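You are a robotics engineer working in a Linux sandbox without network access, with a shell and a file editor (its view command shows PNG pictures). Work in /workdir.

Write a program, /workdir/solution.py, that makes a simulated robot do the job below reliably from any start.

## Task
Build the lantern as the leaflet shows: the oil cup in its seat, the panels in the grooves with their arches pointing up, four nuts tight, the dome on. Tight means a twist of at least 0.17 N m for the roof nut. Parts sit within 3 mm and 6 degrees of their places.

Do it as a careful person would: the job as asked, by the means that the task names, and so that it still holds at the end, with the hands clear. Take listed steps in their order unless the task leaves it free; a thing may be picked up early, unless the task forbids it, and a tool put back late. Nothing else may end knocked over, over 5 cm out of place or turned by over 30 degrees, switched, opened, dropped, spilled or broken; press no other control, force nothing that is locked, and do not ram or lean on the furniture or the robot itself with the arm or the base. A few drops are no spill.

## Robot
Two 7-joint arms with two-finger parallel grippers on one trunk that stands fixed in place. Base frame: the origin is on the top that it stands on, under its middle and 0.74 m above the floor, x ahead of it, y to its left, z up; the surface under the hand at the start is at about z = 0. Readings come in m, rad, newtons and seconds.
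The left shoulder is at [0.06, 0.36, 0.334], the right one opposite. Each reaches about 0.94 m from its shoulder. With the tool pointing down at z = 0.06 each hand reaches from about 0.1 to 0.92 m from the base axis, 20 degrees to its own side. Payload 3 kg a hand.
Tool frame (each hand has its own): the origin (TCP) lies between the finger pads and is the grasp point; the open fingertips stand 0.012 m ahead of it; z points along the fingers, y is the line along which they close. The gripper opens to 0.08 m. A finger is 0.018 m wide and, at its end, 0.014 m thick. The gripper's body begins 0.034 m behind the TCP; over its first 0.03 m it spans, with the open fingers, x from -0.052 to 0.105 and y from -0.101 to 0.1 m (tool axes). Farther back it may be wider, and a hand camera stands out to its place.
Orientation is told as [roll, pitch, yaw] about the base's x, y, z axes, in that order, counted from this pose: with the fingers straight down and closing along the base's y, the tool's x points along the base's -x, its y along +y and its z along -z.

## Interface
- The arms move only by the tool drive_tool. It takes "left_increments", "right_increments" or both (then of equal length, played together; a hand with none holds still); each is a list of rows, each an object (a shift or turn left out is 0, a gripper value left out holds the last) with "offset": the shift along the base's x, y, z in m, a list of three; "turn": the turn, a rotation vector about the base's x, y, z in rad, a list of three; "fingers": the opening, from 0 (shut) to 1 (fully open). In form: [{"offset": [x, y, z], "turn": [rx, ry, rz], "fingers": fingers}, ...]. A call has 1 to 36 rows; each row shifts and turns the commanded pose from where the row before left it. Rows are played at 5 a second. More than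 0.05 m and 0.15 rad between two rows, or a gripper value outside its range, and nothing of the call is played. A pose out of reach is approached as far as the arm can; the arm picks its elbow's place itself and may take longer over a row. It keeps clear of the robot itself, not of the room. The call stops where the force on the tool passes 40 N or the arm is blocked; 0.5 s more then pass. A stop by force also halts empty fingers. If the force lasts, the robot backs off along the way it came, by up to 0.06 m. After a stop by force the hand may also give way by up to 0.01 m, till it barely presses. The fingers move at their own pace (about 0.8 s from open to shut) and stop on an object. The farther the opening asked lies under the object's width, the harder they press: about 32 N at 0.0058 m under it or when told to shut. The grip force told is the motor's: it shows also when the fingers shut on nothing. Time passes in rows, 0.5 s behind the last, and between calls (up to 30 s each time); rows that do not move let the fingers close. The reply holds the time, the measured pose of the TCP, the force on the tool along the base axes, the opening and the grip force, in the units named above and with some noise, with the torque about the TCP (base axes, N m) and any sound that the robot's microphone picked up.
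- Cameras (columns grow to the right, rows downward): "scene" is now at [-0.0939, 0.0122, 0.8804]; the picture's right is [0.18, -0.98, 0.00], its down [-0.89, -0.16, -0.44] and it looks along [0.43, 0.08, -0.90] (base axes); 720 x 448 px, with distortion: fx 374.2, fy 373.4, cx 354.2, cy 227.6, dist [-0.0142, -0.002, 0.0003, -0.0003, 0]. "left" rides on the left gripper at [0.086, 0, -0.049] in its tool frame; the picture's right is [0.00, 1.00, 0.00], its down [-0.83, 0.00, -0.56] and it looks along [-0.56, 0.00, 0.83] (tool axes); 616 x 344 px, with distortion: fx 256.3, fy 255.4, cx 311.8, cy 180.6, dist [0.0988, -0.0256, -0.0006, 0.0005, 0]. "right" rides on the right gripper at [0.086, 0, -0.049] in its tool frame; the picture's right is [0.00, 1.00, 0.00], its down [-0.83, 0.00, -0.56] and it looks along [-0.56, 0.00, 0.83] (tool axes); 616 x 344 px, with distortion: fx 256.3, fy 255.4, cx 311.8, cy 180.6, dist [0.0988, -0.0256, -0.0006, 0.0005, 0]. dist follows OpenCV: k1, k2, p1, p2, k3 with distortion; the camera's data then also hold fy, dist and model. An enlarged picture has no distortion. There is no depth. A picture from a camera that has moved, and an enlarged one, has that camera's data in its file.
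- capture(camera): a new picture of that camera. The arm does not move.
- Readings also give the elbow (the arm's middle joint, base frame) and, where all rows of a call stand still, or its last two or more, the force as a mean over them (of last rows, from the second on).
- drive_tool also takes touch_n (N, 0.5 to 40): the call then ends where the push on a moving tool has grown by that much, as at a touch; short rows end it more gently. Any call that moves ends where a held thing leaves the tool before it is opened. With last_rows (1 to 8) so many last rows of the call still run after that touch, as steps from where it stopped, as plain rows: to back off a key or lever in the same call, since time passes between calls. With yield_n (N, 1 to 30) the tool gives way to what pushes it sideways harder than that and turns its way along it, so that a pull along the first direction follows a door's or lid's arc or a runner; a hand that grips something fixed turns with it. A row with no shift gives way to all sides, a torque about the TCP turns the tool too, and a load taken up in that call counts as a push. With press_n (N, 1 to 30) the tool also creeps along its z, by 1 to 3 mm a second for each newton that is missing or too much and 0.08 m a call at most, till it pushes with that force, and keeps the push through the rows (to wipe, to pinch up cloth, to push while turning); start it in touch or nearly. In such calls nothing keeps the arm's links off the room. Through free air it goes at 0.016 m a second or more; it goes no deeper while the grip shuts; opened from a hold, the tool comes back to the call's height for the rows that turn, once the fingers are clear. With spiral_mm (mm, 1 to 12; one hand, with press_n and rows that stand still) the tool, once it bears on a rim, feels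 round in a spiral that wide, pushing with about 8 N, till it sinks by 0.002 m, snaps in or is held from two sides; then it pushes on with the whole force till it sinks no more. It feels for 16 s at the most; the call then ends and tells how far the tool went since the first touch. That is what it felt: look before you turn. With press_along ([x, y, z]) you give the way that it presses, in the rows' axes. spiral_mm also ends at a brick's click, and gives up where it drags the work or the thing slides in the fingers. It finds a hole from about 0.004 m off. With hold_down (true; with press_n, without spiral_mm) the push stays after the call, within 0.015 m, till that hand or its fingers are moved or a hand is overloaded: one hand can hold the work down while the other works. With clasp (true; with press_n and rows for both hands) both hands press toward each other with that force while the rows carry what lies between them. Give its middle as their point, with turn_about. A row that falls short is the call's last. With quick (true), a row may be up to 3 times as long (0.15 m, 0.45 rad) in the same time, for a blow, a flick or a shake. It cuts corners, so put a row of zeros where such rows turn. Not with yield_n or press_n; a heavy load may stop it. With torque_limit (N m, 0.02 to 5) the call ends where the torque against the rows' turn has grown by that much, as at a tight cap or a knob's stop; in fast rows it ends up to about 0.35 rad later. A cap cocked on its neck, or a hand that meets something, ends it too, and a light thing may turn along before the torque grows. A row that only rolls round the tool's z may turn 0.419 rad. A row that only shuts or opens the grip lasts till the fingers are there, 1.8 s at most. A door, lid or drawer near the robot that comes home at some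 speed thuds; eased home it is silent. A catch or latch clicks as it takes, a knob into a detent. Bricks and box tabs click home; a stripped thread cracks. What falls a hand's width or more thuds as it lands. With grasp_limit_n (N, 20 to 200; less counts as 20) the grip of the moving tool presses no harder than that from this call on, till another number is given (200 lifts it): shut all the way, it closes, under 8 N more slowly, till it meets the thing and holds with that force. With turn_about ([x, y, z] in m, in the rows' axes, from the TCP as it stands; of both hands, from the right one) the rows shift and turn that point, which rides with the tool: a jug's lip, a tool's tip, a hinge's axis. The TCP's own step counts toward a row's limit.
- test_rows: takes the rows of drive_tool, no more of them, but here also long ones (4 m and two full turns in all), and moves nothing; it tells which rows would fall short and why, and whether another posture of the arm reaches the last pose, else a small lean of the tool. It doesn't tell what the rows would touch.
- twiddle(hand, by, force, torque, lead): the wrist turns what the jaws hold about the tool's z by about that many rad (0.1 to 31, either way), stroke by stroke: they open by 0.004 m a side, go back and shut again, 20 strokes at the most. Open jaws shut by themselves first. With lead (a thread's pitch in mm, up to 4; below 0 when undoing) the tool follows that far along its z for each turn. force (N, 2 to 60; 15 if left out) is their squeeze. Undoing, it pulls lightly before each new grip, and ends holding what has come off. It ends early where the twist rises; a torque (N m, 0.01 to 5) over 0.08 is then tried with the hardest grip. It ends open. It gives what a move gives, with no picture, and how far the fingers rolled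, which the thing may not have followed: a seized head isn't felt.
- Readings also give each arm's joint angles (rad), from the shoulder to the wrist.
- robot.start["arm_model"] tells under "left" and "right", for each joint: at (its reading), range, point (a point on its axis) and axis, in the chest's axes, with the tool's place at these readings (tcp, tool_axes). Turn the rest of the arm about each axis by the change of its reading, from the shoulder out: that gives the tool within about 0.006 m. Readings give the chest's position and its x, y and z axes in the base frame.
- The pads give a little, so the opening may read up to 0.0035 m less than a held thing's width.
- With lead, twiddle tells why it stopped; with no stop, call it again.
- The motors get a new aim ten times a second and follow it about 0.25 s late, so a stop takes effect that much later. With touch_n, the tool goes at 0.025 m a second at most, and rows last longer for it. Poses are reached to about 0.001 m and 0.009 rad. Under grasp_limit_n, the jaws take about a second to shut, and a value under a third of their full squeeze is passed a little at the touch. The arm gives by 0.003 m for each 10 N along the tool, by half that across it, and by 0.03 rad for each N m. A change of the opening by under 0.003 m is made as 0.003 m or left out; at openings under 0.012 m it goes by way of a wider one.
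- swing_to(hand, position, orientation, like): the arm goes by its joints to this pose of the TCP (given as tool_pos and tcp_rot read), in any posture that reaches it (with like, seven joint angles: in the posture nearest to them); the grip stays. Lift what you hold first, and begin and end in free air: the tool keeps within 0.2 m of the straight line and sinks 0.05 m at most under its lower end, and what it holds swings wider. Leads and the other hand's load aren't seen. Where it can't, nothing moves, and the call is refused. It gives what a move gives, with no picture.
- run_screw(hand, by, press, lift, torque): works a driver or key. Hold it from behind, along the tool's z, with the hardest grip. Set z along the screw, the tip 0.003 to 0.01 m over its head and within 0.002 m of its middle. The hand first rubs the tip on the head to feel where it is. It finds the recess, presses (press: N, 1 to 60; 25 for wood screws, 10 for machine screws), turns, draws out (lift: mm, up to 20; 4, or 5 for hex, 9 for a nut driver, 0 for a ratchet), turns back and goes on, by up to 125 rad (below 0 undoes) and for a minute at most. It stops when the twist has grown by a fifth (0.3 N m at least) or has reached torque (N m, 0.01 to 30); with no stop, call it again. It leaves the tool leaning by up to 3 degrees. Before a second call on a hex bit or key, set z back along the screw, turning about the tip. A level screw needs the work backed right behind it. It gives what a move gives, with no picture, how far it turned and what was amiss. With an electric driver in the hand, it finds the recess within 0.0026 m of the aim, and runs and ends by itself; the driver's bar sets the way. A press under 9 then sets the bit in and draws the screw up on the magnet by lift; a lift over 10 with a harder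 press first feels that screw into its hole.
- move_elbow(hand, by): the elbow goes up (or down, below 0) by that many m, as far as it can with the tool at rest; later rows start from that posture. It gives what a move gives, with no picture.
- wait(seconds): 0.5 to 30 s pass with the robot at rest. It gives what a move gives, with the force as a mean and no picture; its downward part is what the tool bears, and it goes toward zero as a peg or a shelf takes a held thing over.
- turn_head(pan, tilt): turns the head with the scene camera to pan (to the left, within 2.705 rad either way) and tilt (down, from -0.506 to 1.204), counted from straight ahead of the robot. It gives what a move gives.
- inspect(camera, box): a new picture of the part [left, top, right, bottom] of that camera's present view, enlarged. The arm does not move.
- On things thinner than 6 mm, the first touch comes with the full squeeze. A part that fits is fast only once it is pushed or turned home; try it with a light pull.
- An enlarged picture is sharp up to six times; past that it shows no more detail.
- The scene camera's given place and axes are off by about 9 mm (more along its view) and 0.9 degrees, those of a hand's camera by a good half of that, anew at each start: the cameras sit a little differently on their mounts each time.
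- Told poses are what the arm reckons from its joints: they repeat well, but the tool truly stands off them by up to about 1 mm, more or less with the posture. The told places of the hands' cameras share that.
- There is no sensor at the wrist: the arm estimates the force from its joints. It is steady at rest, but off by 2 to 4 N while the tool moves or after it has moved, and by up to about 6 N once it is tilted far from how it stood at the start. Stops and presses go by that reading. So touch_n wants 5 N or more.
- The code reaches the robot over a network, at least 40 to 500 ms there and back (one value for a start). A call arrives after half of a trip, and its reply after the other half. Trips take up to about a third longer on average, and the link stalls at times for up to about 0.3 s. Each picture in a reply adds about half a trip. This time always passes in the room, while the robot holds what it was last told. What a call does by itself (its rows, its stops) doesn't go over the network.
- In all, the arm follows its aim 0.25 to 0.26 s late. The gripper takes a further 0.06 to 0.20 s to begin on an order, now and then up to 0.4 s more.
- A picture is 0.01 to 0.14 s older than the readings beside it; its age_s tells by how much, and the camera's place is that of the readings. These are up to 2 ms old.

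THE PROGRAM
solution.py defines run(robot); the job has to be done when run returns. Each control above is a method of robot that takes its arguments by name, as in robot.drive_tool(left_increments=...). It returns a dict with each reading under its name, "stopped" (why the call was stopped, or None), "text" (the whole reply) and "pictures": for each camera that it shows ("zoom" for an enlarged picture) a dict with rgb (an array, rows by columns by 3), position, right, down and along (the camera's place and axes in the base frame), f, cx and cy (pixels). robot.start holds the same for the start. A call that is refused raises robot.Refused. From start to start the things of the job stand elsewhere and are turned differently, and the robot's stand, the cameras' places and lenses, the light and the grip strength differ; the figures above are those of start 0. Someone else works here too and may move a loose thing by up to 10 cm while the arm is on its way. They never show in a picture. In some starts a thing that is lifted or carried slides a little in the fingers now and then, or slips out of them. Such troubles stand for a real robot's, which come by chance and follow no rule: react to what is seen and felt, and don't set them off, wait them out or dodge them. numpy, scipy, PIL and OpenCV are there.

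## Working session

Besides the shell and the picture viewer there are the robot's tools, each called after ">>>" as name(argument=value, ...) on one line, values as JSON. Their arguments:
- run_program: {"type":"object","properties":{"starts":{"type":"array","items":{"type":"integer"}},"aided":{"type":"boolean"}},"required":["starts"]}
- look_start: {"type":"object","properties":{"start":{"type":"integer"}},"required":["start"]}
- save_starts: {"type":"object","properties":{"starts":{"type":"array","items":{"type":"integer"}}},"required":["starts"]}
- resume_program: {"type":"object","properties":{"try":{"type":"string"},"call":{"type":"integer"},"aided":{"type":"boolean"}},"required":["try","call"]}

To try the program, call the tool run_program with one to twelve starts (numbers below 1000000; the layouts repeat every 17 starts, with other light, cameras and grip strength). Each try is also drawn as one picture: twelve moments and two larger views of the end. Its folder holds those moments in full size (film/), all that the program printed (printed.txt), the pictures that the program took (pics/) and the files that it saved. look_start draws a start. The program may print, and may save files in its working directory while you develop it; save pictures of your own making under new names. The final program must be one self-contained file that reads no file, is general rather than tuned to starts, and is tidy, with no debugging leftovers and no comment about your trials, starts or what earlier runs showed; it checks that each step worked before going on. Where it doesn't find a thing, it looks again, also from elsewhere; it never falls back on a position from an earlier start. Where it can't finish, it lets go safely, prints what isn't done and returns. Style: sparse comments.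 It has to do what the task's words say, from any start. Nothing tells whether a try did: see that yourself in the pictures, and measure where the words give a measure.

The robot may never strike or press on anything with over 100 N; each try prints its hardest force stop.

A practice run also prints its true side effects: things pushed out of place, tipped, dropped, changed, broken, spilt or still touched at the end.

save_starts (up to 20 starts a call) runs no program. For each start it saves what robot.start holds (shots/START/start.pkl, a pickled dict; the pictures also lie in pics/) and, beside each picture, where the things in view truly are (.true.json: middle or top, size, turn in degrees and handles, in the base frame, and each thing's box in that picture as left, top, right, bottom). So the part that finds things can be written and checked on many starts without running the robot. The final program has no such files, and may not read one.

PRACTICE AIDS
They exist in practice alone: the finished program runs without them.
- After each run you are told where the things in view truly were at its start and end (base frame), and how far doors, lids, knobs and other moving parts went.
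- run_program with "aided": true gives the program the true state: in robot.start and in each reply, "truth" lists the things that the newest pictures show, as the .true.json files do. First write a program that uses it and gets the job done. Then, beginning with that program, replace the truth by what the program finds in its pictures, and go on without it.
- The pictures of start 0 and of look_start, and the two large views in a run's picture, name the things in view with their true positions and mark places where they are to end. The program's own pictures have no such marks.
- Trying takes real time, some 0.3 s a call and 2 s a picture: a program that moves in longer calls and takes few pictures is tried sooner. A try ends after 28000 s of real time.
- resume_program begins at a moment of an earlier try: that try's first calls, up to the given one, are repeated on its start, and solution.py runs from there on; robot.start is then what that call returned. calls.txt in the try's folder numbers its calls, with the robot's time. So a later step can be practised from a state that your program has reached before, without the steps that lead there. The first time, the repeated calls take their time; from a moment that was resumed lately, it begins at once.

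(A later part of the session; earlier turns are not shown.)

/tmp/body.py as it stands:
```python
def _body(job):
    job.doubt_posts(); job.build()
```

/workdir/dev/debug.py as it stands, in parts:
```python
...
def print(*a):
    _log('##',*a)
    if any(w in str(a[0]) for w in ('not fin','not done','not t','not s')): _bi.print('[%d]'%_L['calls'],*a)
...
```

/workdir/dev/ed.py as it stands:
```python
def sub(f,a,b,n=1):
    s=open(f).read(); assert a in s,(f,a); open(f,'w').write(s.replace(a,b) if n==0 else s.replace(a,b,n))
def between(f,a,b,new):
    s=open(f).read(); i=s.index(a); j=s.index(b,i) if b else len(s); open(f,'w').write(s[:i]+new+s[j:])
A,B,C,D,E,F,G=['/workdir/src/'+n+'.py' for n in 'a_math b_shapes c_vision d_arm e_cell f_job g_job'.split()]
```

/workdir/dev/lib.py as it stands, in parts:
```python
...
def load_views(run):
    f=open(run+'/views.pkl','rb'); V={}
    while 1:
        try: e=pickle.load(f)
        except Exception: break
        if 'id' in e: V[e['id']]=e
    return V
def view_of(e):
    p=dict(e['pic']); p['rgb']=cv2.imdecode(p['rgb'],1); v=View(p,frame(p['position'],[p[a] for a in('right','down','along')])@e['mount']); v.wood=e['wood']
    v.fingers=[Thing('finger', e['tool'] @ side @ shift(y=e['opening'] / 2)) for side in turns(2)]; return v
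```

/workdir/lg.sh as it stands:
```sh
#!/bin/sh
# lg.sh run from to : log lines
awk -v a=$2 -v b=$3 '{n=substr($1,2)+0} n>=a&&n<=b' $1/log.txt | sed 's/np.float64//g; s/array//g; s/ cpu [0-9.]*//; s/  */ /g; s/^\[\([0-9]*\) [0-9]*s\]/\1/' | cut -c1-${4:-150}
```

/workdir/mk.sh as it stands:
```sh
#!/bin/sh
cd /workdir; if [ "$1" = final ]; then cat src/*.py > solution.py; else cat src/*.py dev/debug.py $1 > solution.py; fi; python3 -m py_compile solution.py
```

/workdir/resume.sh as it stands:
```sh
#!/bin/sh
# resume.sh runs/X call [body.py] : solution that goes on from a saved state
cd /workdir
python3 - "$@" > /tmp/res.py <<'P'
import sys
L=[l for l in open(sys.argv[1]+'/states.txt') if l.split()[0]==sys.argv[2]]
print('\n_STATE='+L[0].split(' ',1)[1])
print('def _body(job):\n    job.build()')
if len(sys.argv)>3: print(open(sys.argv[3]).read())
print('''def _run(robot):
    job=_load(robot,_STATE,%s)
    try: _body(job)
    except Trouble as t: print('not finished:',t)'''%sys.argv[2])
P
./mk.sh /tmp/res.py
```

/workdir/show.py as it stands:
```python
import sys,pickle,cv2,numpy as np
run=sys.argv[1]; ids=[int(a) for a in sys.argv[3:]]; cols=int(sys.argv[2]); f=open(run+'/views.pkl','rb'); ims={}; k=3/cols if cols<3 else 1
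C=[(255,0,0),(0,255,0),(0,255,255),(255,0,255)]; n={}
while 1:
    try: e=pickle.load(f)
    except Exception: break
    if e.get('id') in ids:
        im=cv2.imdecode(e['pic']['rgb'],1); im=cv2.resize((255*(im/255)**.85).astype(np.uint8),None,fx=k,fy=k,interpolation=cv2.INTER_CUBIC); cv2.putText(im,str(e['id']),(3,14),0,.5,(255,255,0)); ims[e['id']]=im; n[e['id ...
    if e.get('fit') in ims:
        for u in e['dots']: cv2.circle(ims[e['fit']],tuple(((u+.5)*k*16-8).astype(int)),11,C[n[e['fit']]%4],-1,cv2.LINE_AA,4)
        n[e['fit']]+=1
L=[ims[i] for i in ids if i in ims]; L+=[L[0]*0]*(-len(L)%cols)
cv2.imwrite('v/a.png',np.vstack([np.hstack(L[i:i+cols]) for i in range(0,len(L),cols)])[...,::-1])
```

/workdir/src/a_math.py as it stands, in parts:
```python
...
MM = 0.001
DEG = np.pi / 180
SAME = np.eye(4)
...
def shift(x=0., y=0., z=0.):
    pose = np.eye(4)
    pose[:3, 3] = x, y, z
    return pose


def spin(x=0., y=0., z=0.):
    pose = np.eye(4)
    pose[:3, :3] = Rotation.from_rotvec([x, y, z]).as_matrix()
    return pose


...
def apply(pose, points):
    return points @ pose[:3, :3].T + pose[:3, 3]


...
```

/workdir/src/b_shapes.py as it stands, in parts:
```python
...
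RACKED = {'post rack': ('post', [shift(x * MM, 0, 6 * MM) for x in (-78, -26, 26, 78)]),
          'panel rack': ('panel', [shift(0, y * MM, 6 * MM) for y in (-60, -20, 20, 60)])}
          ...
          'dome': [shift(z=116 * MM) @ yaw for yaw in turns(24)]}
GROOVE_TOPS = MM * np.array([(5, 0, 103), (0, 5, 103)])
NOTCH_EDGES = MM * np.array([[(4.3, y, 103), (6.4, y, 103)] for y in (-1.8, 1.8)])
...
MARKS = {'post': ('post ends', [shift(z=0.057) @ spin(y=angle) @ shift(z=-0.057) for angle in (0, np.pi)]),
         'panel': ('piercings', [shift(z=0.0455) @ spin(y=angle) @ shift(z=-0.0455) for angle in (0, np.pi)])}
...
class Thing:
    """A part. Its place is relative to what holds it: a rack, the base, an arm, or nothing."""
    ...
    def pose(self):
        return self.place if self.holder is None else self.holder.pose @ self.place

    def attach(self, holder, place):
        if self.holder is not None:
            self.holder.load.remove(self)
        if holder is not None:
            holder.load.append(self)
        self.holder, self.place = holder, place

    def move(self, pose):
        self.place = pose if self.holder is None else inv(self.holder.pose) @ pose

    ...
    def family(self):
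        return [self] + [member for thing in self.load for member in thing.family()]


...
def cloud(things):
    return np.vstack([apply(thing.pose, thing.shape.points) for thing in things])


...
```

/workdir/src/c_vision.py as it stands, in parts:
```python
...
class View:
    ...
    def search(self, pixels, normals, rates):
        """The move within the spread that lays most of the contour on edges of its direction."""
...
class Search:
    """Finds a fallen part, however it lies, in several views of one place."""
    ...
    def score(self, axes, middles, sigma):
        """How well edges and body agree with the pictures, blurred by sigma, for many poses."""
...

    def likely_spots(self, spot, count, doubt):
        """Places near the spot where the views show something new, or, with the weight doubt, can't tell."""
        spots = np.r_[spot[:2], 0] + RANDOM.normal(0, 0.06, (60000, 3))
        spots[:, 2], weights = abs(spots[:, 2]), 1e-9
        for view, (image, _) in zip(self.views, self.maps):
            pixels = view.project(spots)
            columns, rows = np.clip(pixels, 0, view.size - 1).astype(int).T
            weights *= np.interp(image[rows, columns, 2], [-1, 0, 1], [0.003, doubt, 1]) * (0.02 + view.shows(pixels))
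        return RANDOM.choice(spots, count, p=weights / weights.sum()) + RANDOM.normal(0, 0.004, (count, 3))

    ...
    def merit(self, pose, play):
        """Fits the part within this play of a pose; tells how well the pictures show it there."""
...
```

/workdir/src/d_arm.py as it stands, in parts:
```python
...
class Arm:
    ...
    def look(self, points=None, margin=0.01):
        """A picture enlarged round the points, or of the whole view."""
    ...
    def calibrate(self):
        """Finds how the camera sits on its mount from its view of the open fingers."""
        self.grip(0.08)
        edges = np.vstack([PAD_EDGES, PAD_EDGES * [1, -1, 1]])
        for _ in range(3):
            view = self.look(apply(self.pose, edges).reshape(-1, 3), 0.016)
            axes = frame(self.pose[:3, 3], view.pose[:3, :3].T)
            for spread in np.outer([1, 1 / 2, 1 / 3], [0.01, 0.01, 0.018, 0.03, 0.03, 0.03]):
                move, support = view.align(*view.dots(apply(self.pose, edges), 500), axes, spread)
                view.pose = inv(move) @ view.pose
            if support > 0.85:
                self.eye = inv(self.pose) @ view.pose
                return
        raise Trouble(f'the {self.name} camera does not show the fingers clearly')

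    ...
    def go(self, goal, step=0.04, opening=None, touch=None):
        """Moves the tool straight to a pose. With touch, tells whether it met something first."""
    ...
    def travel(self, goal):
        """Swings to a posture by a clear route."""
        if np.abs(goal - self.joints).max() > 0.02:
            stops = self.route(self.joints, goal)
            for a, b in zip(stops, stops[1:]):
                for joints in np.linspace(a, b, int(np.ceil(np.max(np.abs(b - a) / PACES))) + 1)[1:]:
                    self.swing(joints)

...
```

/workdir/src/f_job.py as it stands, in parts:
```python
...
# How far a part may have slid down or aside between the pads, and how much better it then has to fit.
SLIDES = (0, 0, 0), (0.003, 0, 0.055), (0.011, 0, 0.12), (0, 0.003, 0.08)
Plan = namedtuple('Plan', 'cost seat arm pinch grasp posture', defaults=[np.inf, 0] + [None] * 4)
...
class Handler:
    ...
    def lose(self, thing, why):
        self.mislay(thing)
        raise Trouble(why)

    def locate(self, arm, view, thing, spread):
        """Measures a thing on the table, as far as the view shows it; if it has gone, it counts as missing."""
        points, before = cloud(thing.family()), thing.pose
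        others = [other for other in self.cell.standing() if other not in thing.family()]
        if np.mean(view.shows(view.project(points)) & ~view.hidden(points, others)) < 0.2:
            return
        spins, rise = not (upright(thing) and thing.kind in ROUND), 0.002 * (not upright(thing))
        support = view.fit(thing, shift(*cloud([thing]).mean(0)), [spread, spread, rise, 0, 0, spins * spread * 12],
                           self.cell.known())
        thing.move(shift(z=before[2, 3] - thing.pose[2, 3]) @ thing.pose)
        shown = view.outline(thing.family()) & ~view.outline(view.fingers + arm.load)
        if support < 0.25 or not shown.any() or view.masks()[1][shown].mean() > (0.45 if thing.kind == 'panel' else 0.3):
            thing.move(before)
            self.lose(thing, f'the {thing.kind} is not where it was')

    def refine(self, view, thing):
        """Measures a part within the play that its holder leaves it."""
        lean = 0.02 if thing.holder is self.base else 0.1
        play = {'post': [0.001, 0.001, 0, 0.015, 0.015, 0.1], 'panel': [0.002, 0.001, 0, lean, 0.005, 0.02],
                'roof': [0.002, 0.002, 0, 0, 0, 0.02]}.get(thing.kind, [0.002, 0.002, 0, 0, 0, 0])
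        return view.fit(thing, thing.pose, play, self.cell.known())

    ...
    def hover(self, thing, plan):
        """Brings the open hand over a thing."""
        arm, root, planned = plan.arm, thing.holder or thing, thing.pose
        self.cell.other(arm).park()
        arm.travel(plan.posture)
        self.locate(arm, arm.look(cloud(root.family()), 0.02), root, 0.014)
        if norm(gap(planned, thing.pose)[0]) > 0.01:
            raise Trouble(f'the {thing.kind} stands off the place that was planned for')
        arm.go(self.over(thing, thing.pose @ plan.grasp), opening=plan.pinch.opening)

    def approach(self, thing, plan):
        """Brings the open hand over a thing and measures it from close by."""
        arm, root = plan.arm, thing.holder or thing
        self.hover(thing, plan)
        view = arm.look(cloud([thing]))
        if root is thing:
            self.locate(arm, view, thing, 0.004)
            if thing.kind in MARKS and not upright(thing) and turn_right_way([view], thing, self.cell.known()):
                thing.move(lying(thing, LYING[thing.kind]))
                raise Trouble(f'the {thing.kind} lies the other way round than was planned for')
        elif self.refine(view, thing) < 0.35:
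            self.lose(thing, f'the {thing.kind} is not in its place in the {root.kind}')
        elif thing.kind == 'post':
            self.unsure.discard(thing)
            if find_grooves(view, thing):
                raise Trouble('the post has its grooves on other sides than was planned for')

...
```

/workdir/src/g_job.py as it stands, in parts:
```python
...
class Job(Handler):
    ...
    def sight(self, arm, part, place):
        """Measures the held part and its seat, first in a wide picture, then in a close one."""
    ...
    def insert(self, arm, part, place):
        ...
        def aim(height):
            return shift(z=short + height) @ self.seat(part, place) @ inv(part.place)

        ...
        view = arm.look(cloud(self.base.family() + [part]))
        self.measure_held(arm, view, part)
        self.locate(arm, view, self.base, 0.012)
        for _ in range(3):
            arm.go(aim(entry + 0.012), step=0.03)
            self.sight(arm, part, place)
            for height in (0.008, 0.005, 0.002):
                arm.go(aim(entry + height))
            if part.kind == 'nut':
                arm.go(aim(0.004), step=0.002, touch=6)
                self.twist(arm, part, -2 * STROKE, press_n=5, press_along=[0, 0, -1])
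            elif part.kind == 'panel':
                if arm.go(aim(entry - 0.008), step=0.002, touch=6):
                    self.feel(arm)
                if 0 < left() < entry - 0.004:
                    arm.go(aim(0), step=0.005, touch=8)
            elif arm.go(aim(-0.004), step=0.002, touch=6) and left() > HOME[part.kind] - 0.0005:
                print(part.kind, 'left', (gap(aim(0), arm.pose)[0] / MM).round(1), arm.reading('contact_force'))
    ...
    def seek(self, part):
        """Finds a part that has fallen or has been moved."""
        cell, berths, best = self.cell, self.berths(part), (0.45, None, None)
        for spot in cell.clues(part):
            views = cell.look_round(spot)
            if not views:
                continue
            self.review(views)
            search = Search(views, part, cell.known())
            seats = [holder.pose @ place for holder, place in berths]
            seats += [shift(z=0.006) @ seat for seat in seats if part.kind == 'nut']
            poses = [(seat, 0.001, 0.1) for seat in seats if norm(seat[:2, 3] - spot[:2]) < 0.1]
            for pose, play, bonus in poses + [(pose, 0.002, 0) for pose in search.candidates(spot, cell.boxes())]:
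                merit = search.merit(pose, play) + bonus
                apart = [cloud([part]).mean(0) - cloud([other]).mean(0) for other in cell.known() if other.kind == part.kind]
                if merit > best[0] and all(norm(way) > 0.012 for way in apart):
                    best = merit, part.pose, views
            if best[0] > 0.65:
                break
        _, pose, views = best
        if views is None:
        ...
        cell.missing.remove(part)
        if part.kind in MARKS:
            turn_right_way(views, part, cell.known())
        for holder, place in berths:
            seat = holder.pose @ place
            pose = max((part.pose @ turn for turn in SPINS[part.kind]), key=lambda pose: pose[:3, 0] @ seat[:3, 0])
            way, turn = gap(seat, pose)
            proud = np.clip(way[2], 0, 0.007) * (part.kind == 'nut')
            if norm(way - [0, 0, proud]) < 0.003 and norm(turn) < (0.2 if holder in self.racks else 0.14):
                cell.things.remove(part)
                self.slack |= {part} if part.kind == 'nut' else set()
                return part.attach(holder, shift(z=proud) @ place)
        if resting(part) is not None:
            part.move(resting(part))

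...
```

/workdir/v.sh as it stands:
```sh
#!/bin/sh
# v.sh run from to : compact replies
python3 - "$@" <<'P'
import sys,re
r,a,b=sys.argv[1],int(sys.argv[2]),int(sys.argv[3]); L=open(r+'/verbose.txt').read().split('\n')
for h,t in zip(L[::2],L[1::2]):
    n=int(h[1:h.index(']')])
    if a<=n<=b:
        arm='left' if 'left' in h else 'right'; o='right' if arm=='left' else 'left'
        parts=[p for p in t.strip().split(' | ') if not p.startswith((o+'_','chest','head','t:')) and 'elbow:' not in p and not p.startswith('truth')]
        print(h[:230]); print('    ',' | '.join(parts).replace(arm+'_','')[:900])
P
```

```bash
cd /workdir && cat > dev/r2.py <<'EOF'
import os; os.environ['OMP_NUM_THREADS']=os.environ['OPENBLAS_NUM_THREADS']='1'
exec(open('/workdir/dev/lib.py').read())
run=sys.argv[1]; V=load_views(run)
LEANS = np.array([spin(x, y) for x, y in product(np.linspace(-0.24, 0.24, 25), repeat=2)])
for ids in sys.argv[2:]:
    ids=list(map(int,ids.split(','))); e=V[ids[-1]]; views=[view_of(V[i]) for i in ids]
    known=[Thing(k,P) for k,P,h in e['state'] if k not in RACKED]
    for k,P,h in e['state']:
        if k in RACKED:
            r=Thing(k,P); [p.attach(None,SAME) for p in list(r.load)]; known.append(r)
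            if k=='post rack': rack=r
    part=Thing('post'); S=Search(views,part,known); truth=[u for i in ids for u in V[i]['truth'] if u['name']=='grooved post']
    def err(P):
        c=apply(P,np.array([0,0,.0575])); u=min(truth,key=lambda u:norm(c-u['centre'])); return 'tilt %.0f/%d err %s'%(np.arccos(min(1,P[2,2]))/DEG,u['tilt'],((c-u['centre'])/MM).round(1))
    for slot in RACKED['post rack'][1]:
        seat=rack.pose@slot
        if any(t.kind=='post' and norm((t.pose-seat)[:2,3])<.02 for t in known): continue
        m=S.merit(seat,.001); print(ids,'up %.2f'%m,err(part.pose))
        for sg in(.003,.002):
            P=seat@LEANS; b=P[np.argmax(S.score(P[:,:3,:3],(P@shift(*S.middle))[:,:3,3],sg))]; m=S.merit(b,.002); print('    lean',err(b),'-> %.2f'%m,err(part.pose))
EOF
python3 dev/r2.py runs/041_start64 273,275,278 281,285,288 343,347,350 362,366,369; ./lg.sh runs/041_start64 259 370 | grep merit | sort -k3 -r | head -5 | cut -c1-150;  ./lg.sh runs/041_start64 514 560 | grep "candid" | cut -c1-150; python3 show.py runs/041_start64 3 281 285 288 362 366 369
```

```text
[273, 275, 278] up 0.19 tilt 0/12 err [  1.7 -12.3   0.4]
    lean tilt 9/12 err [-0.3 -3.3 -0.2] -> 0.50 tilt 10/12 err [-1.3 -2.4 -0.5]
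    lean tilt 9/12 err [-0.3 -3.3 -0.2] -> 0.50 tilt 10/12 err [-1.3 -2.4 -0.5]
[281, 285, 288] up 0.13 tilt 1/12 err [  1.4 -12.4  -0.2]
    lean tilt 14/12 err [ 1.5  1.4 -1.2] -> 0.53 tilt 13/12 err [ 1.1  0.9 -1.4]
    lean tilt 14/12 err [ 0.4  1.3 -1.1] -> 0.63 tilt 12/12 err [ 1.   0.6 -1.4]
[343, 347, 350] up 0.09 tilt 0/12 err [  1.1 -12.2  -0.2]
    lean tilt 13/12 err [ 1.6  0.3 -0.9] -> 0.58 tilt 12/12 err [ 0.7  0.4 -1.3]
    lean tilt 13/12 err [ 0.5  0.2 -0.9] -> 0.56 tilt 12/12 err [ 0.7  0.3 -1.3]
[362, 366, 369] up 0.11 tilt 0/12 err [  0.3 -12.1   0.5]
    lean tilt 13/12 err [ 0.5  0.2 -0.9] -> 0.76 tilt 12/12 err [ 0.3  0.5 -0.6]
    lean tilt 13/12 err [ 0.5  0.2 -0.9] -> 0.76 tilt 12/12 err [ 0.3  0.5 -0.6]
369 merit 0.68 (0.53 0.30) [298. 358. 58.] tilt 12 err [ 0.1 -0.9 -5. ] 92.2 tilt 12.2/12
369 merit 0.68 (0.53 0.30) [298. 358. 58.] tilt 12 err [ 0.1 -0.6 -4.9] 90.2 tilt 12.1/12
369 merit 0.66 (0.52 0.29) [297. 359. 53.] tilt 12 err [-0.9 -0. -9.8] 109.8 tilt 11.7/12
369 merit 0.66 (0.50 0.32) [296. 359. 54.] tilt 11 err [-1.7 -0.4 -9.1] 111.1 tilt 10.9/12
350 merit 0.65 (0.57 0.16) [298. 360. 61.] tilt 12 err [ 0.3 0.9 -2. ] 89.9 tilt 11.9/12
535 candidates (([0.28, 0.55, 0.01]), [530, 532, 535])
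545 candidates (([0.29, 0.4 , 0.09]), [538, 542, 545])
```

View /workdir/v/a.png

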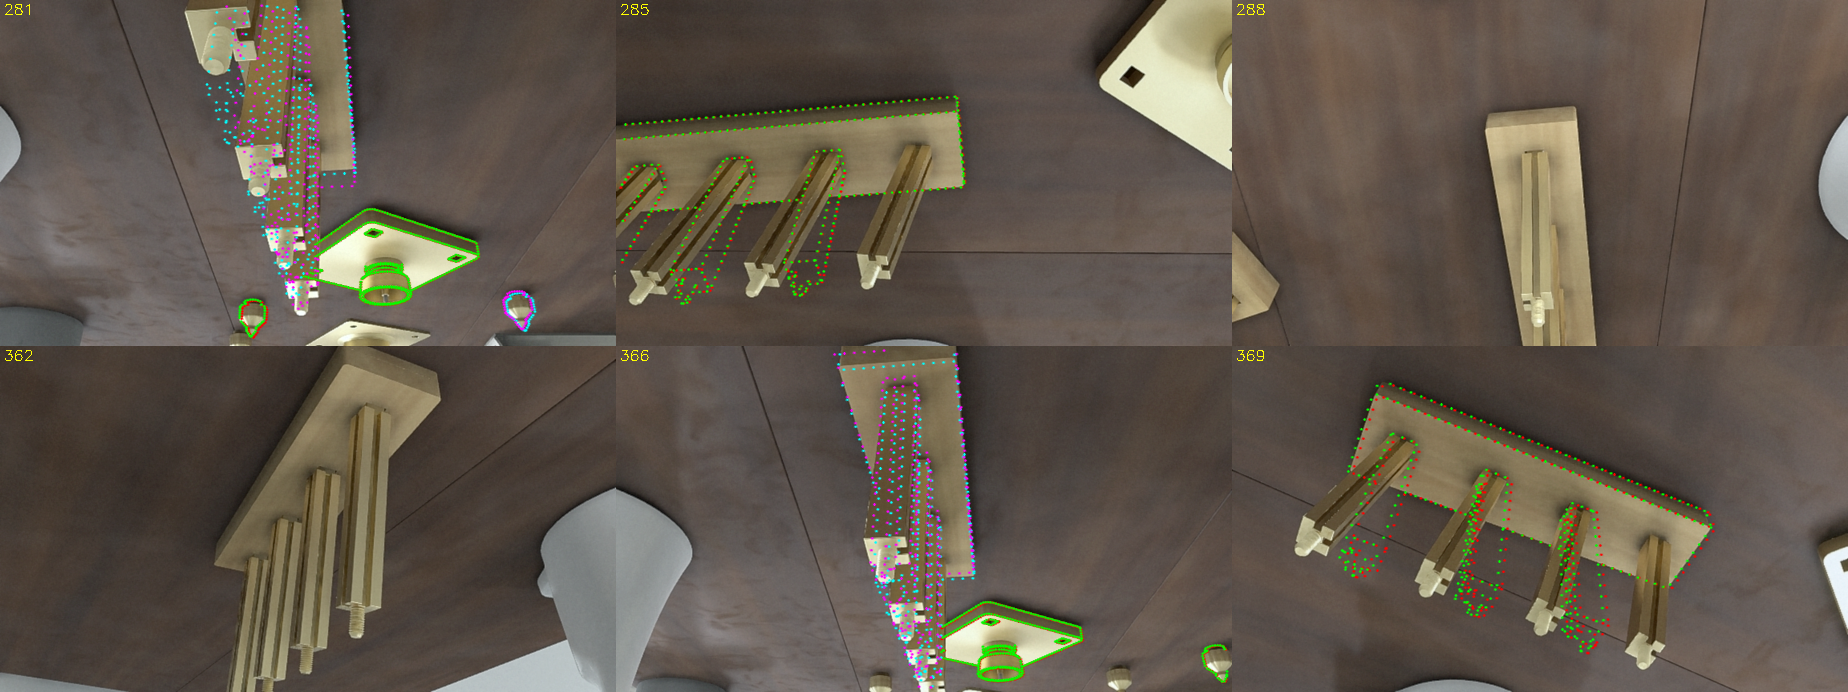

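```bash
cd /workdir && cat > /tmp/e.py <<'EOF'
exec(open('/workdir/dev/ed.py').read())
sub(F,"(0.011, 0, 0.12), (0, 0.003, 0.08)","(0.011, 0, 0.12), (0.019, 0, 0.12), (0, 0.003, 0.08)")
sub(F,'''        arm.travel(plan.posture)
        self.locate(arm, arm.look(cloud(root.family()), 0.02), root, 0.014)
''','''        arm.travel(plan.posture)
        self.locate(arm, arm.look(cloud(root.family()), 0.02), root, 0.014)
''')
sub(F,'''            thing.move(before)
            self.lose(thing, f'the {thing.kind} is not where it was')''','''            thing.move(before)
            arm.barred.append(arm.pose)
            self.lose(thing, f'the {thing.kind} is not where it was')''')
sub(F,"elif self.refine(view, thing) < 0.35:","elif self.refine(view, thing) < (0.3 if thing in self.unsure or root is self.base else 0.5):")
sub(B,'''GROOVE_TOPS =''','''LEANS = np.array([spin(x, y) for x, y in product(np.linspace(-0.24, 0.24, 25), repeat=2)])
GROOVE_TOPS =''')
sub(C,'''    def likely_spots(''','''    def likeliest(self, poses):
        return poses[self.score(poses[:, :3, :3], (poses @ shift(*self.middle))[:, :3, 3], 0.002).argmax()]

    def likely_spots(''')
between(G,'''            seats = [holder.pose @ place for holder, place in berths]''','''            for pose, play, bonus in poses''','''            seats = [holder.pose @ place for holder, place in berths if norm((holder.pose @ place)[:2, 3] - spot[:2]) < 0.1]
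            poses = [(shift(z=up) @ seat, 0.001, 0.1) for seat in seats for up in (0, 0.006)[:1 + (part.kind == 'nut')]]
            poses += [(search.likeliest(seat @ LEANS), 0.002, 0.08) for seat in seats if part.kind in MARKS]
''')
sub(G,'''norm(turn) < (0.2 if holder in self.racks else 0.14):
                cell.things.remove(part)
                self.slack |= {part} if part.kind == 'nut' else set()
                return part.attach(holder, shift(z=proud) @ place)''','''norm(turn) < (0.33 if holder in self.racks else 0.14):
                cell.things.remove(part)
                self.slack |= {part} if part.kind == 'nut' else set()
                return part.attach(holder, inv(holder.pose) @ pose if holder in self.racks else shift(z=proud) @ place)''')
between(G,'''        for _ in range(3):
            arm.go(aim(entry + 0.012), step=0.03)''','''            if part.kind == 'nut':
                arm.go(aim(0.004)''','''        arm.go(aim(entry + 0.03), step=0.03)
        for _ in range(3):
            arm.go(aim(entry + 0.012), step=0.004, touch=10)
            self.sight(arm, part, place)
            for height in (0.008, 0.005, 0.002):
                if arm.go(aim(entry + height), touch=10):
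                    break
''')
EOF
python3 /tmp/e.py && cut -d' ' -f1 runs/041_start64/states.txt | tr '\n' ' '; ./resume.sh runs/041_start64 250
```

```text
23 23 23 44 47 69 79 104 121 142 162 182 182 202 224 250 256 369 377 380 406 412 415 428 451 475 479 482 506 511 545 571 576 579 606 610 619 622 631 634 643 646 655 658 667 670 679 682 691 694 703 706 715 718 727 730 739 
```

```bash
cd /workdir && cat > /tmp/e.py <<'EOF'
exec(open('/workdir/dev/ed.py').read())
sub(F,'''            arm.barred.append(arm.pose)
            self.lose(thing, f'the {thing.kind} is not where it was')''','''            arm.barred += [arm.pose] * (thing.kind in RACKED)
            self.lose(thing, f'the {thing.kind} is not where it was')''')
EOF
python3 /tmp/e.py && ./resume.sh runs/041_start64 250
```

```text
(no output)
```

>>> resume_program(try="041_start64", call=250, aided=true)

```text
start 64: the program ran to its end; ended at 2236 s after 854 calls; force stops 0; side effects: none; picture: runs/042_start64/film.png
truly, at the start (base frame, m): lantern base middle [0.359, 0.181, 0.009], turned -32.0 degrees; oil cup middle [0.479, 0.23, 0.013], turned 138.0 degrees; lantern roof middle [0.364, -0.06, 0.009], turned 153.0 degrees; grooved post middle [0.283, 0.5, 0.064], turned -85.0 degrees; pierced panel middle [0.507, 0.423, 0.052], turned -67.0 degrees; grooved post middle [0.287, 0.448, 0.064], turned -85.0 degrees; pierced panel middle [0.544, 0.438, 0.052], turned -67.0 degrees; grooved post middle [0.291, 0.396, 0.064], turned -85.0 degrees; pierced panel middle [0.581, 0.454, 0.052], turned -67.0 degrees; grooved post middle [0.295, 0.344, 0.064], turned -85.0 degrees; pierced panel middle [0.618, 0.469, 0.052], turned -67.0 degrees; lantern dome middle [0.425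, -0.213, 0.039], turned -88.0 degrees; roof nut middle [0.17, 0.121, 0.012], turned 11.0 degrees; roof nut middle [0.164, -0.047, 0.012], turned 74.0 degrees; roof nut middle [0.564, 0.21, 0.012], turned -165.0 degrees; roof nut middle [0.241, 0.2, 0.012], turned 162.0 degrees
truly, at the end (base frame, m): lantern base middle [0.359, 0.181, 0.009], turned -32.0 degrees; oil cup middle [0.359, 0.181, 0.026], turned -119.0 degrees; lantern roof middle [0.364, -0.06, 0.009], turned 153.0 degrees; grooved post middle [0.283, 0.514, 0.063], turned -84.0 degrees; pierced panel middle [0.507, 0.423, 0.052], turned -67.0 degrees; grooved post middle [0.288, 0.462, 0.063], turned -84.0 degrees; pierced panel middle [0.544, 0.438, 0.052], turned -67.0 degrees; grooved post middle [0.416, 0.193, 0.06], turned 147.0 degrees; pierced panel middle [0.581, 0.454, 0.052], turned -67.0 degrees; grooved post middle [0.372, 0.124, 0.06], turned 58.0 degrees; pierced panel middle [0.618, 0.469, 0.052], turned -67.0 degrees; lantern dome middle [0.425, -0.213, 0.039], turned -88.0 degrees; roof nut middle [0.241, 0.059, 0.017], turned -30.0 degrees; roof nut middle [0.22, -0.036, 0.017], turned 61.0 degrees; roof nut middle [0.499, 0.081, 0.017], turned 150.0 degrees; roof nut middle [0.58, 0.14, 0.017], turned -180.0 degrees
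[1104] not finished: the post could not be mounted
```

```bash
cd /workdir && ./sum.sh runs/042_start64 | cut -c1-2500; ./lg.sh runs/042_start64 256 480 | grep -v "fit v.* \(base\|nut\|post\*\)\|merit 0.[0-4]" | cut -c1-150 | head -90
```

```text
== runs/042_start64
255:!the post is not in its place in the post rack | 258:seek post | 296:!the post has its grooves on other sides than was planned for | 347:post 11.7 | felt 9.9 | 348:post 9.9 | 357:post 9.7 | felt -2.4 | 358:post -2.4 | 362:!the post is not seen in its place | 365:seek post | 430:lay_down post | 430:clear_round post | 430:rake post | 438:seek post | 457:lay_down post | 457:clear_round post | 457:rake post | 467:seek post | 529:lay_down post | 529:clear_round post | 529:rake post | 539:seek post | 556:lay_down post | 556:clear_round post | 556:rake post | 565:seek post | 592:!stopped in row 4 (left hand): the held thing left the tool | 597:seek post | 637:post 11.0 | felt -0.4 | 655:!the post has its grooves on other sides than was planned for | 663:!the post stands off the place that was planned for | 669:!the post is not in its place in the post rack | 672:seek post | 690:lay_down post | 690:clear_round post | 690:rake post | 698:seek post | 716:lay_down post | 716:clear_round post | 716:rake post | 725:seek post | 785:lay_down post | 785:clear_round post | 785:rake post | 794:seek post | 812:lay_down post | 812:clear_round post | 812:rake post | 821:seek post | 839:lay_down post | 839:clear_round post | 839:rake post | 847:seek post | 865:lay_down post | 865:clear_round post | 865:rake post | 873:seek post | 891:lay_down post | 891:clear_round post | 891:rake post | 900:seek post | 919:lay_down post | 919:clear_round post | 919:rake post | 928:seek post | 947:lay_down post | 947:clear_round post | 947:rake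 post | 955:seek post | 981:lay_down post | 981:clear_round post | 981:rake post | 990:seek post | 1008:lay_down post | 1008:clear_round post | 1008:rake post | 1017:seek post | 1036:lay_down post | 1036:clear_round post | 1036:rake post | 1045:seek post | 1073:lay_down post | 1073:clear_round post | 1073:rake post | 1081:seek post | 1099:lay_down post | 1099:clear_round post | 1099:rake post | 1104:not finished: the post could not be mounted | 1104:END cpu 394.123638219
258 seek post
277 fit v272 post rack 0.39 mv [0.9 0.4 0. ] [ 0. 0. -0.] 
277 fit v272 post rack 0.43 mv [-0.5 6. 0. ] [ 0. 0. -0.] 
277 fit v274 post rack 0.34 mv [-0.5 1. 0. ] [ 0. 0. -0.] 
277 fit v274 post rack 0.37 mv [-1.1 10.1 -0. ] [0. 0. 0.1] 
277 candidates (([0.29, 0.55, 0.01]), [272, 274, 277])
277 merit 0.51 (0.43 0.18) [283. 516. 61.] tilt 11 err [ 0.5 1.7 -1.5] 23.5 tilt 11.0/12
277 merit 0.54 (0.45 0.18) [282. 516. 60.] tilt 10 err [-0.7 1.6 -2.8] 14.6 tilt 9.8/12
277 merit 0.61 (0.53 0.15) [282. 514. 61.] tilt 168 err [-1.2 -0.5 -2. ] 92.3 tilt 167.6/12
277 merit 0.51 (0.43 0.16) [284. 511. 60.] tilt 165 err [ 0.9 -3.1 -2.6] 102.6 tilt 164.7/12
277 merit 0.62 (0.53 0.17) [283. 514. 62.] tilt 12 err [-0.2 -0.4 -0.9] 94.4 tilt 12.4/12
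277 merit 0.62 (0.54 0.17) [282. 514. 62.] tilt 12 err [-0.8 -0. -0.9] 92.8 tilt 12.0/12
277 merit 0.54 (0.45 0.18) [284. 512. 61.] tilt 166 err [ 1.5 -1.6 -2.4] 108.3 tilt 166.1/12
277 merit 0.57 (0.49 0.16) [283. 513. 61.] tilt 167 err [ 0. -1.1 -1.9] 93.3 tilt 166.8/12
277 merit 0.63 (0.54 0.18) [283. 513. 62.] tilt 13 err [-0.2 -0.6 -0.8] 95.8 tilt 12.6/12
277 merit 0.55 (0.46 0.18) [282. 516. 61.] tilt 10 err [-0.9 1.7 -2. ] 13.2 tilt 10.0/12
277 merit 0.51 (0.46 0.10) [286. 463. 60.] tilt 9 err [-1.5 0.2 -2.8] 113.7 tilt 8.6/12
290 fit v286 post rack 0.29 mv [-0.4 0. 0. ] [ 0. 0. -0.] 
290 fit v286 post rack 0.33 mv [ 3.1 -11.4 0. ] [ 0. 0. -1.5] 
290 fit v290 post rack 0.44 mv [1.6 0.8 0. ] [ 0. 0. -0.] 
290 fit v290 post rack 0.48 mv [-0.2 1.4 0. ] [ 0. 0. -0.1] 
290 candidates (([0.3 , 0.35, 0.09]), [281, 286, 290])
290 merit 0.61 (0.52 0.18) [298. 360. 62.] tilt 12 err [ 0.3 0.9 -0.6] 177.2 tilt 11.7/12
290 merit 0.54 (0.49 0.11) [298. 359. 63.] tilt 12 err [-0.3 0.1 -0.5] 14.6 tilt 12.4/12
290 merit 0.54 (0.48 0.12) [295. 359. 54.] tilt 168 err [-2.8 0.2 -8.7] 117.1 tilt 168.0/12
290 merit 0.55 (0.49 0.13) [292. 414. 60.] tilt 8 err [-1.1 4.4 -3.1] 81.6 tilt 8.5/12
290 merit 0.52 (0.46 0.14) [295. 361. 61.] tilt 11 err [-2.9 1.9 -2.2] 24.2 tilt 11.1/12
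290 merit 0.51 (0.45 0.13) [294. 360. 56.] tilt 11 err [-3.8 0.9 -7.3] 27.3 tilt 11.3/12
290 merit 0.55 (0.49 0.12) [295. 359. 55.] tilt 12 err [-2.8 0. -8.4] 30.1 tilt 12.4/12
290 merit 0.56 (0.47 0.19) [297. 360. 59.] tilt 13 err [-1.4 0.8 -4. ] -6.5 tilt 13.1/12
290 merit 0.50 (0.44 0.12) [295. 360. 57.] tilt 12 err [-3.4 1.1 -5.6] 27.6 tilt 12.4/12
290 choose ('post', 1.51, 'right', ([ 0.84, 0.94, 0.72, 1.08, -0.58, 1.3 , -0.14]), 'pinch 0 tilt 0')
290 approach post 
294 fit v294 post rack 0.51 mv [ 0.9 -2.7 0. ] [ 0. 0. -0.1] 
296 fit v296 post 0.60 mv [-0.5 1.4 -0.3] [-0.6 -0.1 1.8] err [ 0.2 0.1 -1.1] 178.9 tilt 12.3/12
296 ## trouble: the post has its grooves on other sides than was planned for
296 recover post
299 choose ('post', 1.22, 'right', ([ 0.76, 1.03, 0.93, 1.05, -0.78, 1.38, -3.25]), 'pinch 0 tilt 0')
299 approach post 
303 fit v303 post rack 0.47 mv [0. 0.4 0. ] [ 0. 0. -0.] 
305 fit v305 post 0.65 mv [ 0.1 -0.1 0. ] [0.1 0.2 0.9] err [ 0.3 0.3 -1. ] -0.1 tilt 12.2/12
305 take post 
313 insert right post 
322 ## post left [ 0.5 0.4 -1.3] [-1. -1.2 5.3]
322 release right post base 
326 fit v326 post 0.61 mv [0.2 0.2 0. ] [ 0.2 -0. -0.2] err [-0.6 -1.1 -0.5] -0.5 tilt 0.2/0
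326 fit v326 post 0.44 mv [ 0.2 0. -3.3] [ 0. 0. -0.] err [-0.5 -1. 3.2] -0.3 tilt 0.0/0
326 fit v326 post 0.61 mv [0.2 0.2 0. ] [ 0.2 -0. -0.2] err [-0.6 -1. -0.5] -0.4 tilt 0.2/0
326 fit v326 post 0.61 mv [0.2 0.2 0. ] [ 0.2 -0. -0. ] err [-0.6 -1. -0.5] -0.3 tilt 0.2/0
326 choose ('post', 1.22, 'right', ([ 0.74, 0.97, 0.85, 1.17, -0.68, 1.07, -0.13]), 'pinch 0 tilt 12')
326 approach post 
329 fit v329 post rack 0.57 mv [-1.6 6.8 0. ] [ 0. 0. -0.3] 
331 fit v331 post 0.51 mv [-0.5 0.3 0. ] [-0.7 0.4 2.9] err [ 0.1 -6.8 0.5] -177.7 tilt 0.8/12
331 take post 
338 insert right post 
347 ## post left [ 0.2 0.2 11.7] [2.6 1.8 2.8]
348 ## post felt [0.6 1.1 9.9] [-1.7 4.8 10.2]
348 ## post left [0.6 1.1 9.9] [-1.7 4.8 10.2]
357 ## post left [0.5 0.2 9.7] [1.5 1.8 3.5]
358 STOP drive_tool stopped in row 3 (right hand): it sank and bears again, or is held from two sides; the commanded pose is now the measured one
358 ## post felt [ 2.1 2.1 -2.4] [ 1.9 -0.7 1.5]
358 ## post left [ 2.1 2.1 -2.4] [ 1.9 -0.7 1.5]
358 release right post base 
362 fit v362 post 0.21 mv [ 0.4 0.3 -0. ] [-0.6 0.1 -2.4] err [17.6 35.9 39.5] -94.9 tilt 0.6/90
362 fit v362 post 0.24 mv [ 0. -0.1 4.3] [0. 0. 0.] err [17.1 35. 50.8] -92.5 tilt 0.0/90
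362 fit v362 post 0.68 mv [0.3 0.3 0. ] [-1. 0.1 1.5] err [ 0.6 3. -0.5] 1.0 tilt 1.0/0
362 fit v362 post 0.69 mv [ 0.3 -0.3 0. ] [-1.4 0.2 1.5] err [ 0.6 2.9 -0.5] 1.0 tilt 1.4/0
362 fit v362 post 0.21 mv [ 0.5 0.4 -0. ] [-0.5 0.2 -0.8] err [17.7 36. 39.5] -93.4 tilt 0.5/90
362 fit v362 post 0.25 mv [ 1.4 -0.7 0. ] [-2.8 0.2 -3.1] err [18.8 37.1 39.4] -95.7 tilt 2.8/90
362 ## trouble: the post is not seen in its place
362 recover post
365 seek post
385 fit v380 post rack 0.49 mv [ 1.3 -1.2 0. ] [ 0. 0. -0.] 
385 fit v380 post rack 0.51 mv [ 0.1 -0.4 0. ] [0. 0. 0.3] 
385 fit v382 post rack 0.37 mv [-0.9 -1.2 0. ] [ 0. 0. -0.] 
385 fit v382 post rack 0.41 mv [-0.1 -1.2 -0. ] [0. 0. 0.1] 
385 fit v385 post rack 0.47 mv [ 1.3 -0.5 0. ] [ 0. 0. -0.] 
385 fit v385 post rack 0.47 mv [ 0.4 -3.2 -0. ] [0. 0. 0.1] 
385 candidates (([0.29, 0.55, 0.01]), [380, 382, 385])
385 merit 0.55 (0.50 0.10) [282. 514. 62.] tilt 12 err [-0.5 -0.3 -1.3] 96.2 tilt 12.0/12
385 merit 0.55 (0.50 0.09) [282. 513. 61.] tilt 12 err [-0.5 -0.6 -1.6] 96.5 tilt 12.2/12
385 merit 0.50 (0.46 0.07) [283. 512. 57.] tilt 18 err [ 0. -1.7 -6.3] 103.4 tilt 18.2/12
393 candidates (([0.35, 0.24, 0.08]), [389, 391, 393])
393 merit -0.19 (0.08 -0.74) [414. 193. 59.] tilt 0 err [41.8 69.2 -0.9] -0.3 tilt 0.4/0
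393 merit -0.31 (0.10 -1.01) [345. 236. 59.] tilt 0 err [14.9 32.2 39.3] 177.7 tilt 0.1/90
393 merit -0.17 (0.12 -0.77) [301. 167. 60.] tilt 0 err [-29.1 -36.8 39.7] -92.2 tilt 0.3/90
393 merit -0.07 (0.10 -0.34) [395. 188. 56.] tilt 20 err [22.8 64.2 -4.2] 1.6 tilt 20.3/0
393 merit -0.09 (0.21 -0.60) [349. 219. 56.] tilt 22 err [18.7 14.7 36.4] 179.6 tilt 22.2/90
393 merit -0.08 (0.15 -0.47) [320. 171. 56.] tilt 20 err [-10.2 -32.9 35.7] -90.8 tilt 20.1/90
393 merit 0.51 (0.51 0.02) [330. 202. 20.] tilt 91 err [ 0.4 -1.5 -0.4] -0.7 tilt 90.6/90
```

```bash
cd /workdir && ./lg.sh runs/042_start64 338 358 | grep "post\*" | cut -c1-150 | awk '{k=$3; if(k!=p && l) print l; if(k!=p) print; p=k; l=$0} END{print l}'; python3 - <<'EOF'
exec(open('/workdir/dev/lib.py').read())
V=load_views('runs/042_start64'); print([i for i in V if 326<i<480])
EOF
```

```text
339 fit v339 post* 0.61 mv [ 0.2 -0. 0. ] [ 0.1 -0. -0. ] err [3.9 5.8 1.2] -178.4 tilt 0.2/11
339 fit v339 post* 0.65 mv [ 0.2 0. -0. ] [ 0. -0.1 -0. ] err [2.5 3.7 1.2] -178.4 tilt 0.2/11
342 fit v342 post* 0.57 mv [-0.3 -0.9 0. ] [-0.8 -0.1 0. ] err [2.9 5.5 0.8] -178.4 tilt 0.9/11
342 fit v342 post* 0.74 mv [ 0.2 -0.1 0. ] [-0. -0.1 -0. ] err [0.8 1.5 0.8] -178.5 tilt 0.3/11
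343 fit v343 post* 0.63 mv [ 1.2 1.5 -0.1] [ 0.9 -0.8 -0. ] err [ 2.1 2.1 -0.3] -178.5 tilt 1.3/10
343 fit v343 post* 0.63 mv [ 1.2 1.5 -0.1] [ 0.9 -0.8 -0. ] err [ 2.1 2.1 -0.3] -178.5 tilt 1.3/10
352 fit v352 post* 0.73 mv [-0.4 0.5 -0. ] [0.3 0.1 0. ] err [ 0.6 1.6 -0.9] 179.7 tilt 0.3/11
352 fit v352 post* 0.71 mv [-0.3 0.7 -0. ] [0.4 0.1 0. ] err [-0.1 0.4 -0.9] 179.7 tilt 0.3/11
353 fit v353 post* 0.62 mv [ 1. 2.5 -0.1] [ 1.5 -0.8 0. ] err [ 1.1 2.5 -1.1] 179.6 tilt 1.6/11
353 fit v353 post* 0.62 mv [ 1. 2.5 -0.1] [ 1.5 -0.8 0. ] err [ 1.1 2.5 -1.1] 179.6 tilt 1.6/11
[329, 331, 339, 342, 343, 352, 353, 362, 369, 372, 375, 377, 380, 382, 385, 389, 391, 393, 398, 402, 406, 410, 414, 418, 421, 423, 426, 428, 430, 442, 445, 448, 450, 453, 455, 457, 469, 472, 475, 477]
```

```bash
cd /workdir && python3 show.py runs/042_start64 3 331 339 342 362 428 430 455 457 477; ./v.sh runs/042_start64 431 440 | cut -c1-260; ./lg.sh runs/042_start64 428 432 | grep -v "fit v\|merit 0.[0-4]\|merit -" | cut -c1-150
```

```text
[431] swing_to {'hand': 'right', 'position': [0.332, 0.209, 0.092], 'orientation': [-0.0, -0.0, 2.618], 'like': [0.702, 0.641, 0.444, 1.887, -0.408, 0.704, -1.233]} 
     tool_pos: [0.332, 0.2094, 0.0917] | tcp_rot: [0.0, 0.005, 2.616] | contact_force: [1.5, 2.4, 2.1] | wrist_torque: [-0.11, 0.06, 0.03] | opening: 0.08 | grasp_force: 0.1 | joint angles: [0.691, 0.646, 0.457, 1.883, -0.431, 0.71, -1.216]
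[432] drive_tool {'right_increments': '1 rows sum [  0.08  -0.48 -35.24] [0.14 0.25 0.11] [0.0]'} 
     tool_pos: [0.3318, 0.2081, 0.0565] | tcp_rot: [0.0, -0.007, 2.618] | contact_force: [2.0, 2.4, 2.2] | wrist_torque: [-0.16, 0.05, 0.08] | opening: 0.0 | grasp_force: 15.2 | joint angles: [0.705, 0.717, 0.433, 1.871, -0.459, 0.653, -1.206] | right joints a
[433] drive_tool {'right_increments': '18 rows sum [  0.28   0.82 -35.04] [-0.2  -0.35 -0.  ] []', 'touch_n': 6} 
     tool_pos: [0.3319, 0.2087, 0.0396] | tcp_rot: [0.002, -0.007, 2.618] | contact_force: [0.9, -0.1, 3.4] | wrist_torque: [0.05, -0.01, 0.12] | opening: 0.0 | grasp_force: 15.6 | joint angles: [0.717, 0.754, 0.415, 1.857, -0.476, 0.63, -1.196] | right joints
[434] drive_tool {'right_increments': '16 rows sum [-55.97  23.18   0.  ] [0. 0. 0.] []', 'touch_n': 15} 
     tool_pos: [0.2765, 0.2305, 0.0392] | tcp_rot: [0.0, -0.005, 2.618] | contact_force: [2.9, 0.2, 2.4] | wrist_torque: [0.1, 0.3, 0.0] | opening: 0.0 | grasp_force: 15.3 | joint angles: [0.805, 0.752, 0.422, 1.864, -0.485, 0.63, -1.093] | right joints allow 
[435] drive_tool {'left_increments': '1 rows sum [0 0 0] [0. 0. 0.] [1.0]'} 
     tool_pos: [0.3313, 0.3602, 0.6134] | tcp_rot: [-0.002, 0.002, -0.799] | contact_force: [0.4, 0.4, 0.8] | mean force: [0.39, 0.4, 0.77] | wrist_torque: [-0.03, 0.04, -0.03] | opening: 0.08 | grasp_force: 0.0 | joint angles: [0.012, -0.749, -0.005, 2.0, -0.
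[436] drive_tool {'right_increments': '1 rows sum [0 0 0] [0. 0. 0.] [0.1]'} 
     tool_pos: [0.2765, 0.2305, 0.0392] | tcp_rot: [-0.005, 0.0, 2.618] | contact_force: [2.5, -0.4, 1.5] | mean force: [2.59, -0.03, 1.65] | wrist_torque: [0.2, 0.25, -0.04] | opening: 0.008 | grasp_force: 0.2 | joint angles: [0.81, 0.75, 0.417, 1.866, -0.494
[437] drive_tool {'right_increments': '5 rows sum [  0.   0. 100.] [0. 0. 0.] []'} 
     tool_pos: [0.2756, 0.2308, 0.1398] | tcp_rot: [-0.005, 0.0, 2.618] | contact_force: [1.5, 1.8, 0.3] | wrist_torque: [-0.03, 0.11, -0.02] | opening: 0.008 | grasp_force: 0.0 | joint angles: [0.73, 0.555, 0.524, 1.906, -0.387, 0.777, -1.15] | right joints a
[438] drive_tool {'right_increments': '1 rows sum [0 0 0] [0. 0. 0.] [1.0]'} 
     tool_pos: [0.2757, 0.2307, 0.1394] | tcp_rot: [-0.005, 0.0, 2.618] | contact_force: [1.4, 1.7, 0.1] | mean force: [1.44, 1.69, 0.17] | wrist_torque: [-0.03, 0.1, -0.02] | opening: 0.0796 | grasp_force: 0.0 | joint angles: [0.73, 0.555, 0.524, 1.906, -0.38
[439] swing_to {'hand': 'right', 'position': [0.502, -0.081, 0.419], 'orientation': [-0.035, 0.216, 1.822], 'like': [0.365, -0.098, 0.262, 1.953, -0.194, 1.334, -1.15]} 
     tool_pos: [0.5027, -0.0809, 0.4192] | tcp_rot: [-0.033, 0.215, 1.822] | contact_force: [2.5, 1.5, -0.9] | wrist_torque: [-0.06, 0.2, 0.08] | opening: 0.0796 | grasp_force: 0.1 | joint angles: [0.339, -0.096, 0.286, 1.951, -0.19, 1.335, -1.154]
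[440] swing_to {'hand': 'right', 'position': [0.331, -0.36, 0.614], 'orientation': [-0.0, -0.0, 1.15], 'like': [0.0, -0.75, 0.0, 2.0, 0.0, 1.892, -1.15]} 
     tool_pos: [0.3322, -0.3601, 0.6136] | tcp_rot: [-0.003, 0.0, 1.154] | contact_force: [0.3, 2.5, 2.2] | wrist_torque: [-0.08, -0.13, -0.08] | opening: 0.0796 | grasp_force: 0.0 | joint angles: [0.023, -0.75, -0.01, 2.002, -0.009, 1.888, -1.141]
430 candidates (([0.38, 0.25, 0.01]), [426, 428, 430])
430 merit 0.56 (0.56 0.01) [328. 204. 17.] tilt 89 err [-1.7 0. -2.7] -1.0 tilt 89.5/90
430 merit 0.53 (0.52 0.01) [328. 204. 17.] tilt 89 err [-1.8 0.1 -2.5] -1.1 tilt 89.3/90
430 merit 0.66 (0.65 0.02) [329. 204. 17.] tilt 90 err [-1.4 -0.1 -2.9] -1.0 tilt 89.5/90
430 merit 0.60 (0.59 0.02) [328. 204. 17.] tilt 90 err [-1.5 0. -2.7] -1.0 tilt 89.5/90
430 merit 0.77 (0.76 0.02) [329. 204. 17.] tilt 90 err [-1.3 -0.2 -3.2] 0.3 tilt 90.0/90
430 merit 0.72 (0.71 0.02) [329. 204. 17.] tilt 90 err [-1.4 -0.3 -2.9] 77.0 tilt 89.6/90
430 merit 0.77 (0.76 0.02) [329. 203. 17.] tilt 90 err [-0.7 -0.5 -3.4] -179.5 tilt 90.1/90
430 merit 0.57 (0.56 0.01) [330. 203. 17.] tilt 90 err [ 0.3 -1.1 -3. ] 177.6 tilt 89.6/90
430 merit 0.80 (0.79 0.02) [329. 204. 16.] tilt 90 err [-1. -0.2 -3.6] -83.9 tilt 90.4/90
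430 merit 0.63 (0.62 0.02) [330. 203. 15.] tilt 92 err [-0.2 -0.5 -4.8] -118.7 tilt 92.2/90
430 merit 0.52 (0.53 -0.01) [327. 205. 17.] tilt 91 err [-3. 1.5 -3. ] -0.5 tilt 90.6/90
430 merit 0.58 (0.59 -0.02) [331. 210. 17.] tilt 90 err [ 1.4 5.6 -3.2] -5.6 tilt 89.5/90
430 choose ('post', inf)
430 make_room post
430 lay_down post 
430 choose ('post', 5.3)
430 lay_down post 
430 choose ('post', inf)
430 clear_round post
430 rake post
```

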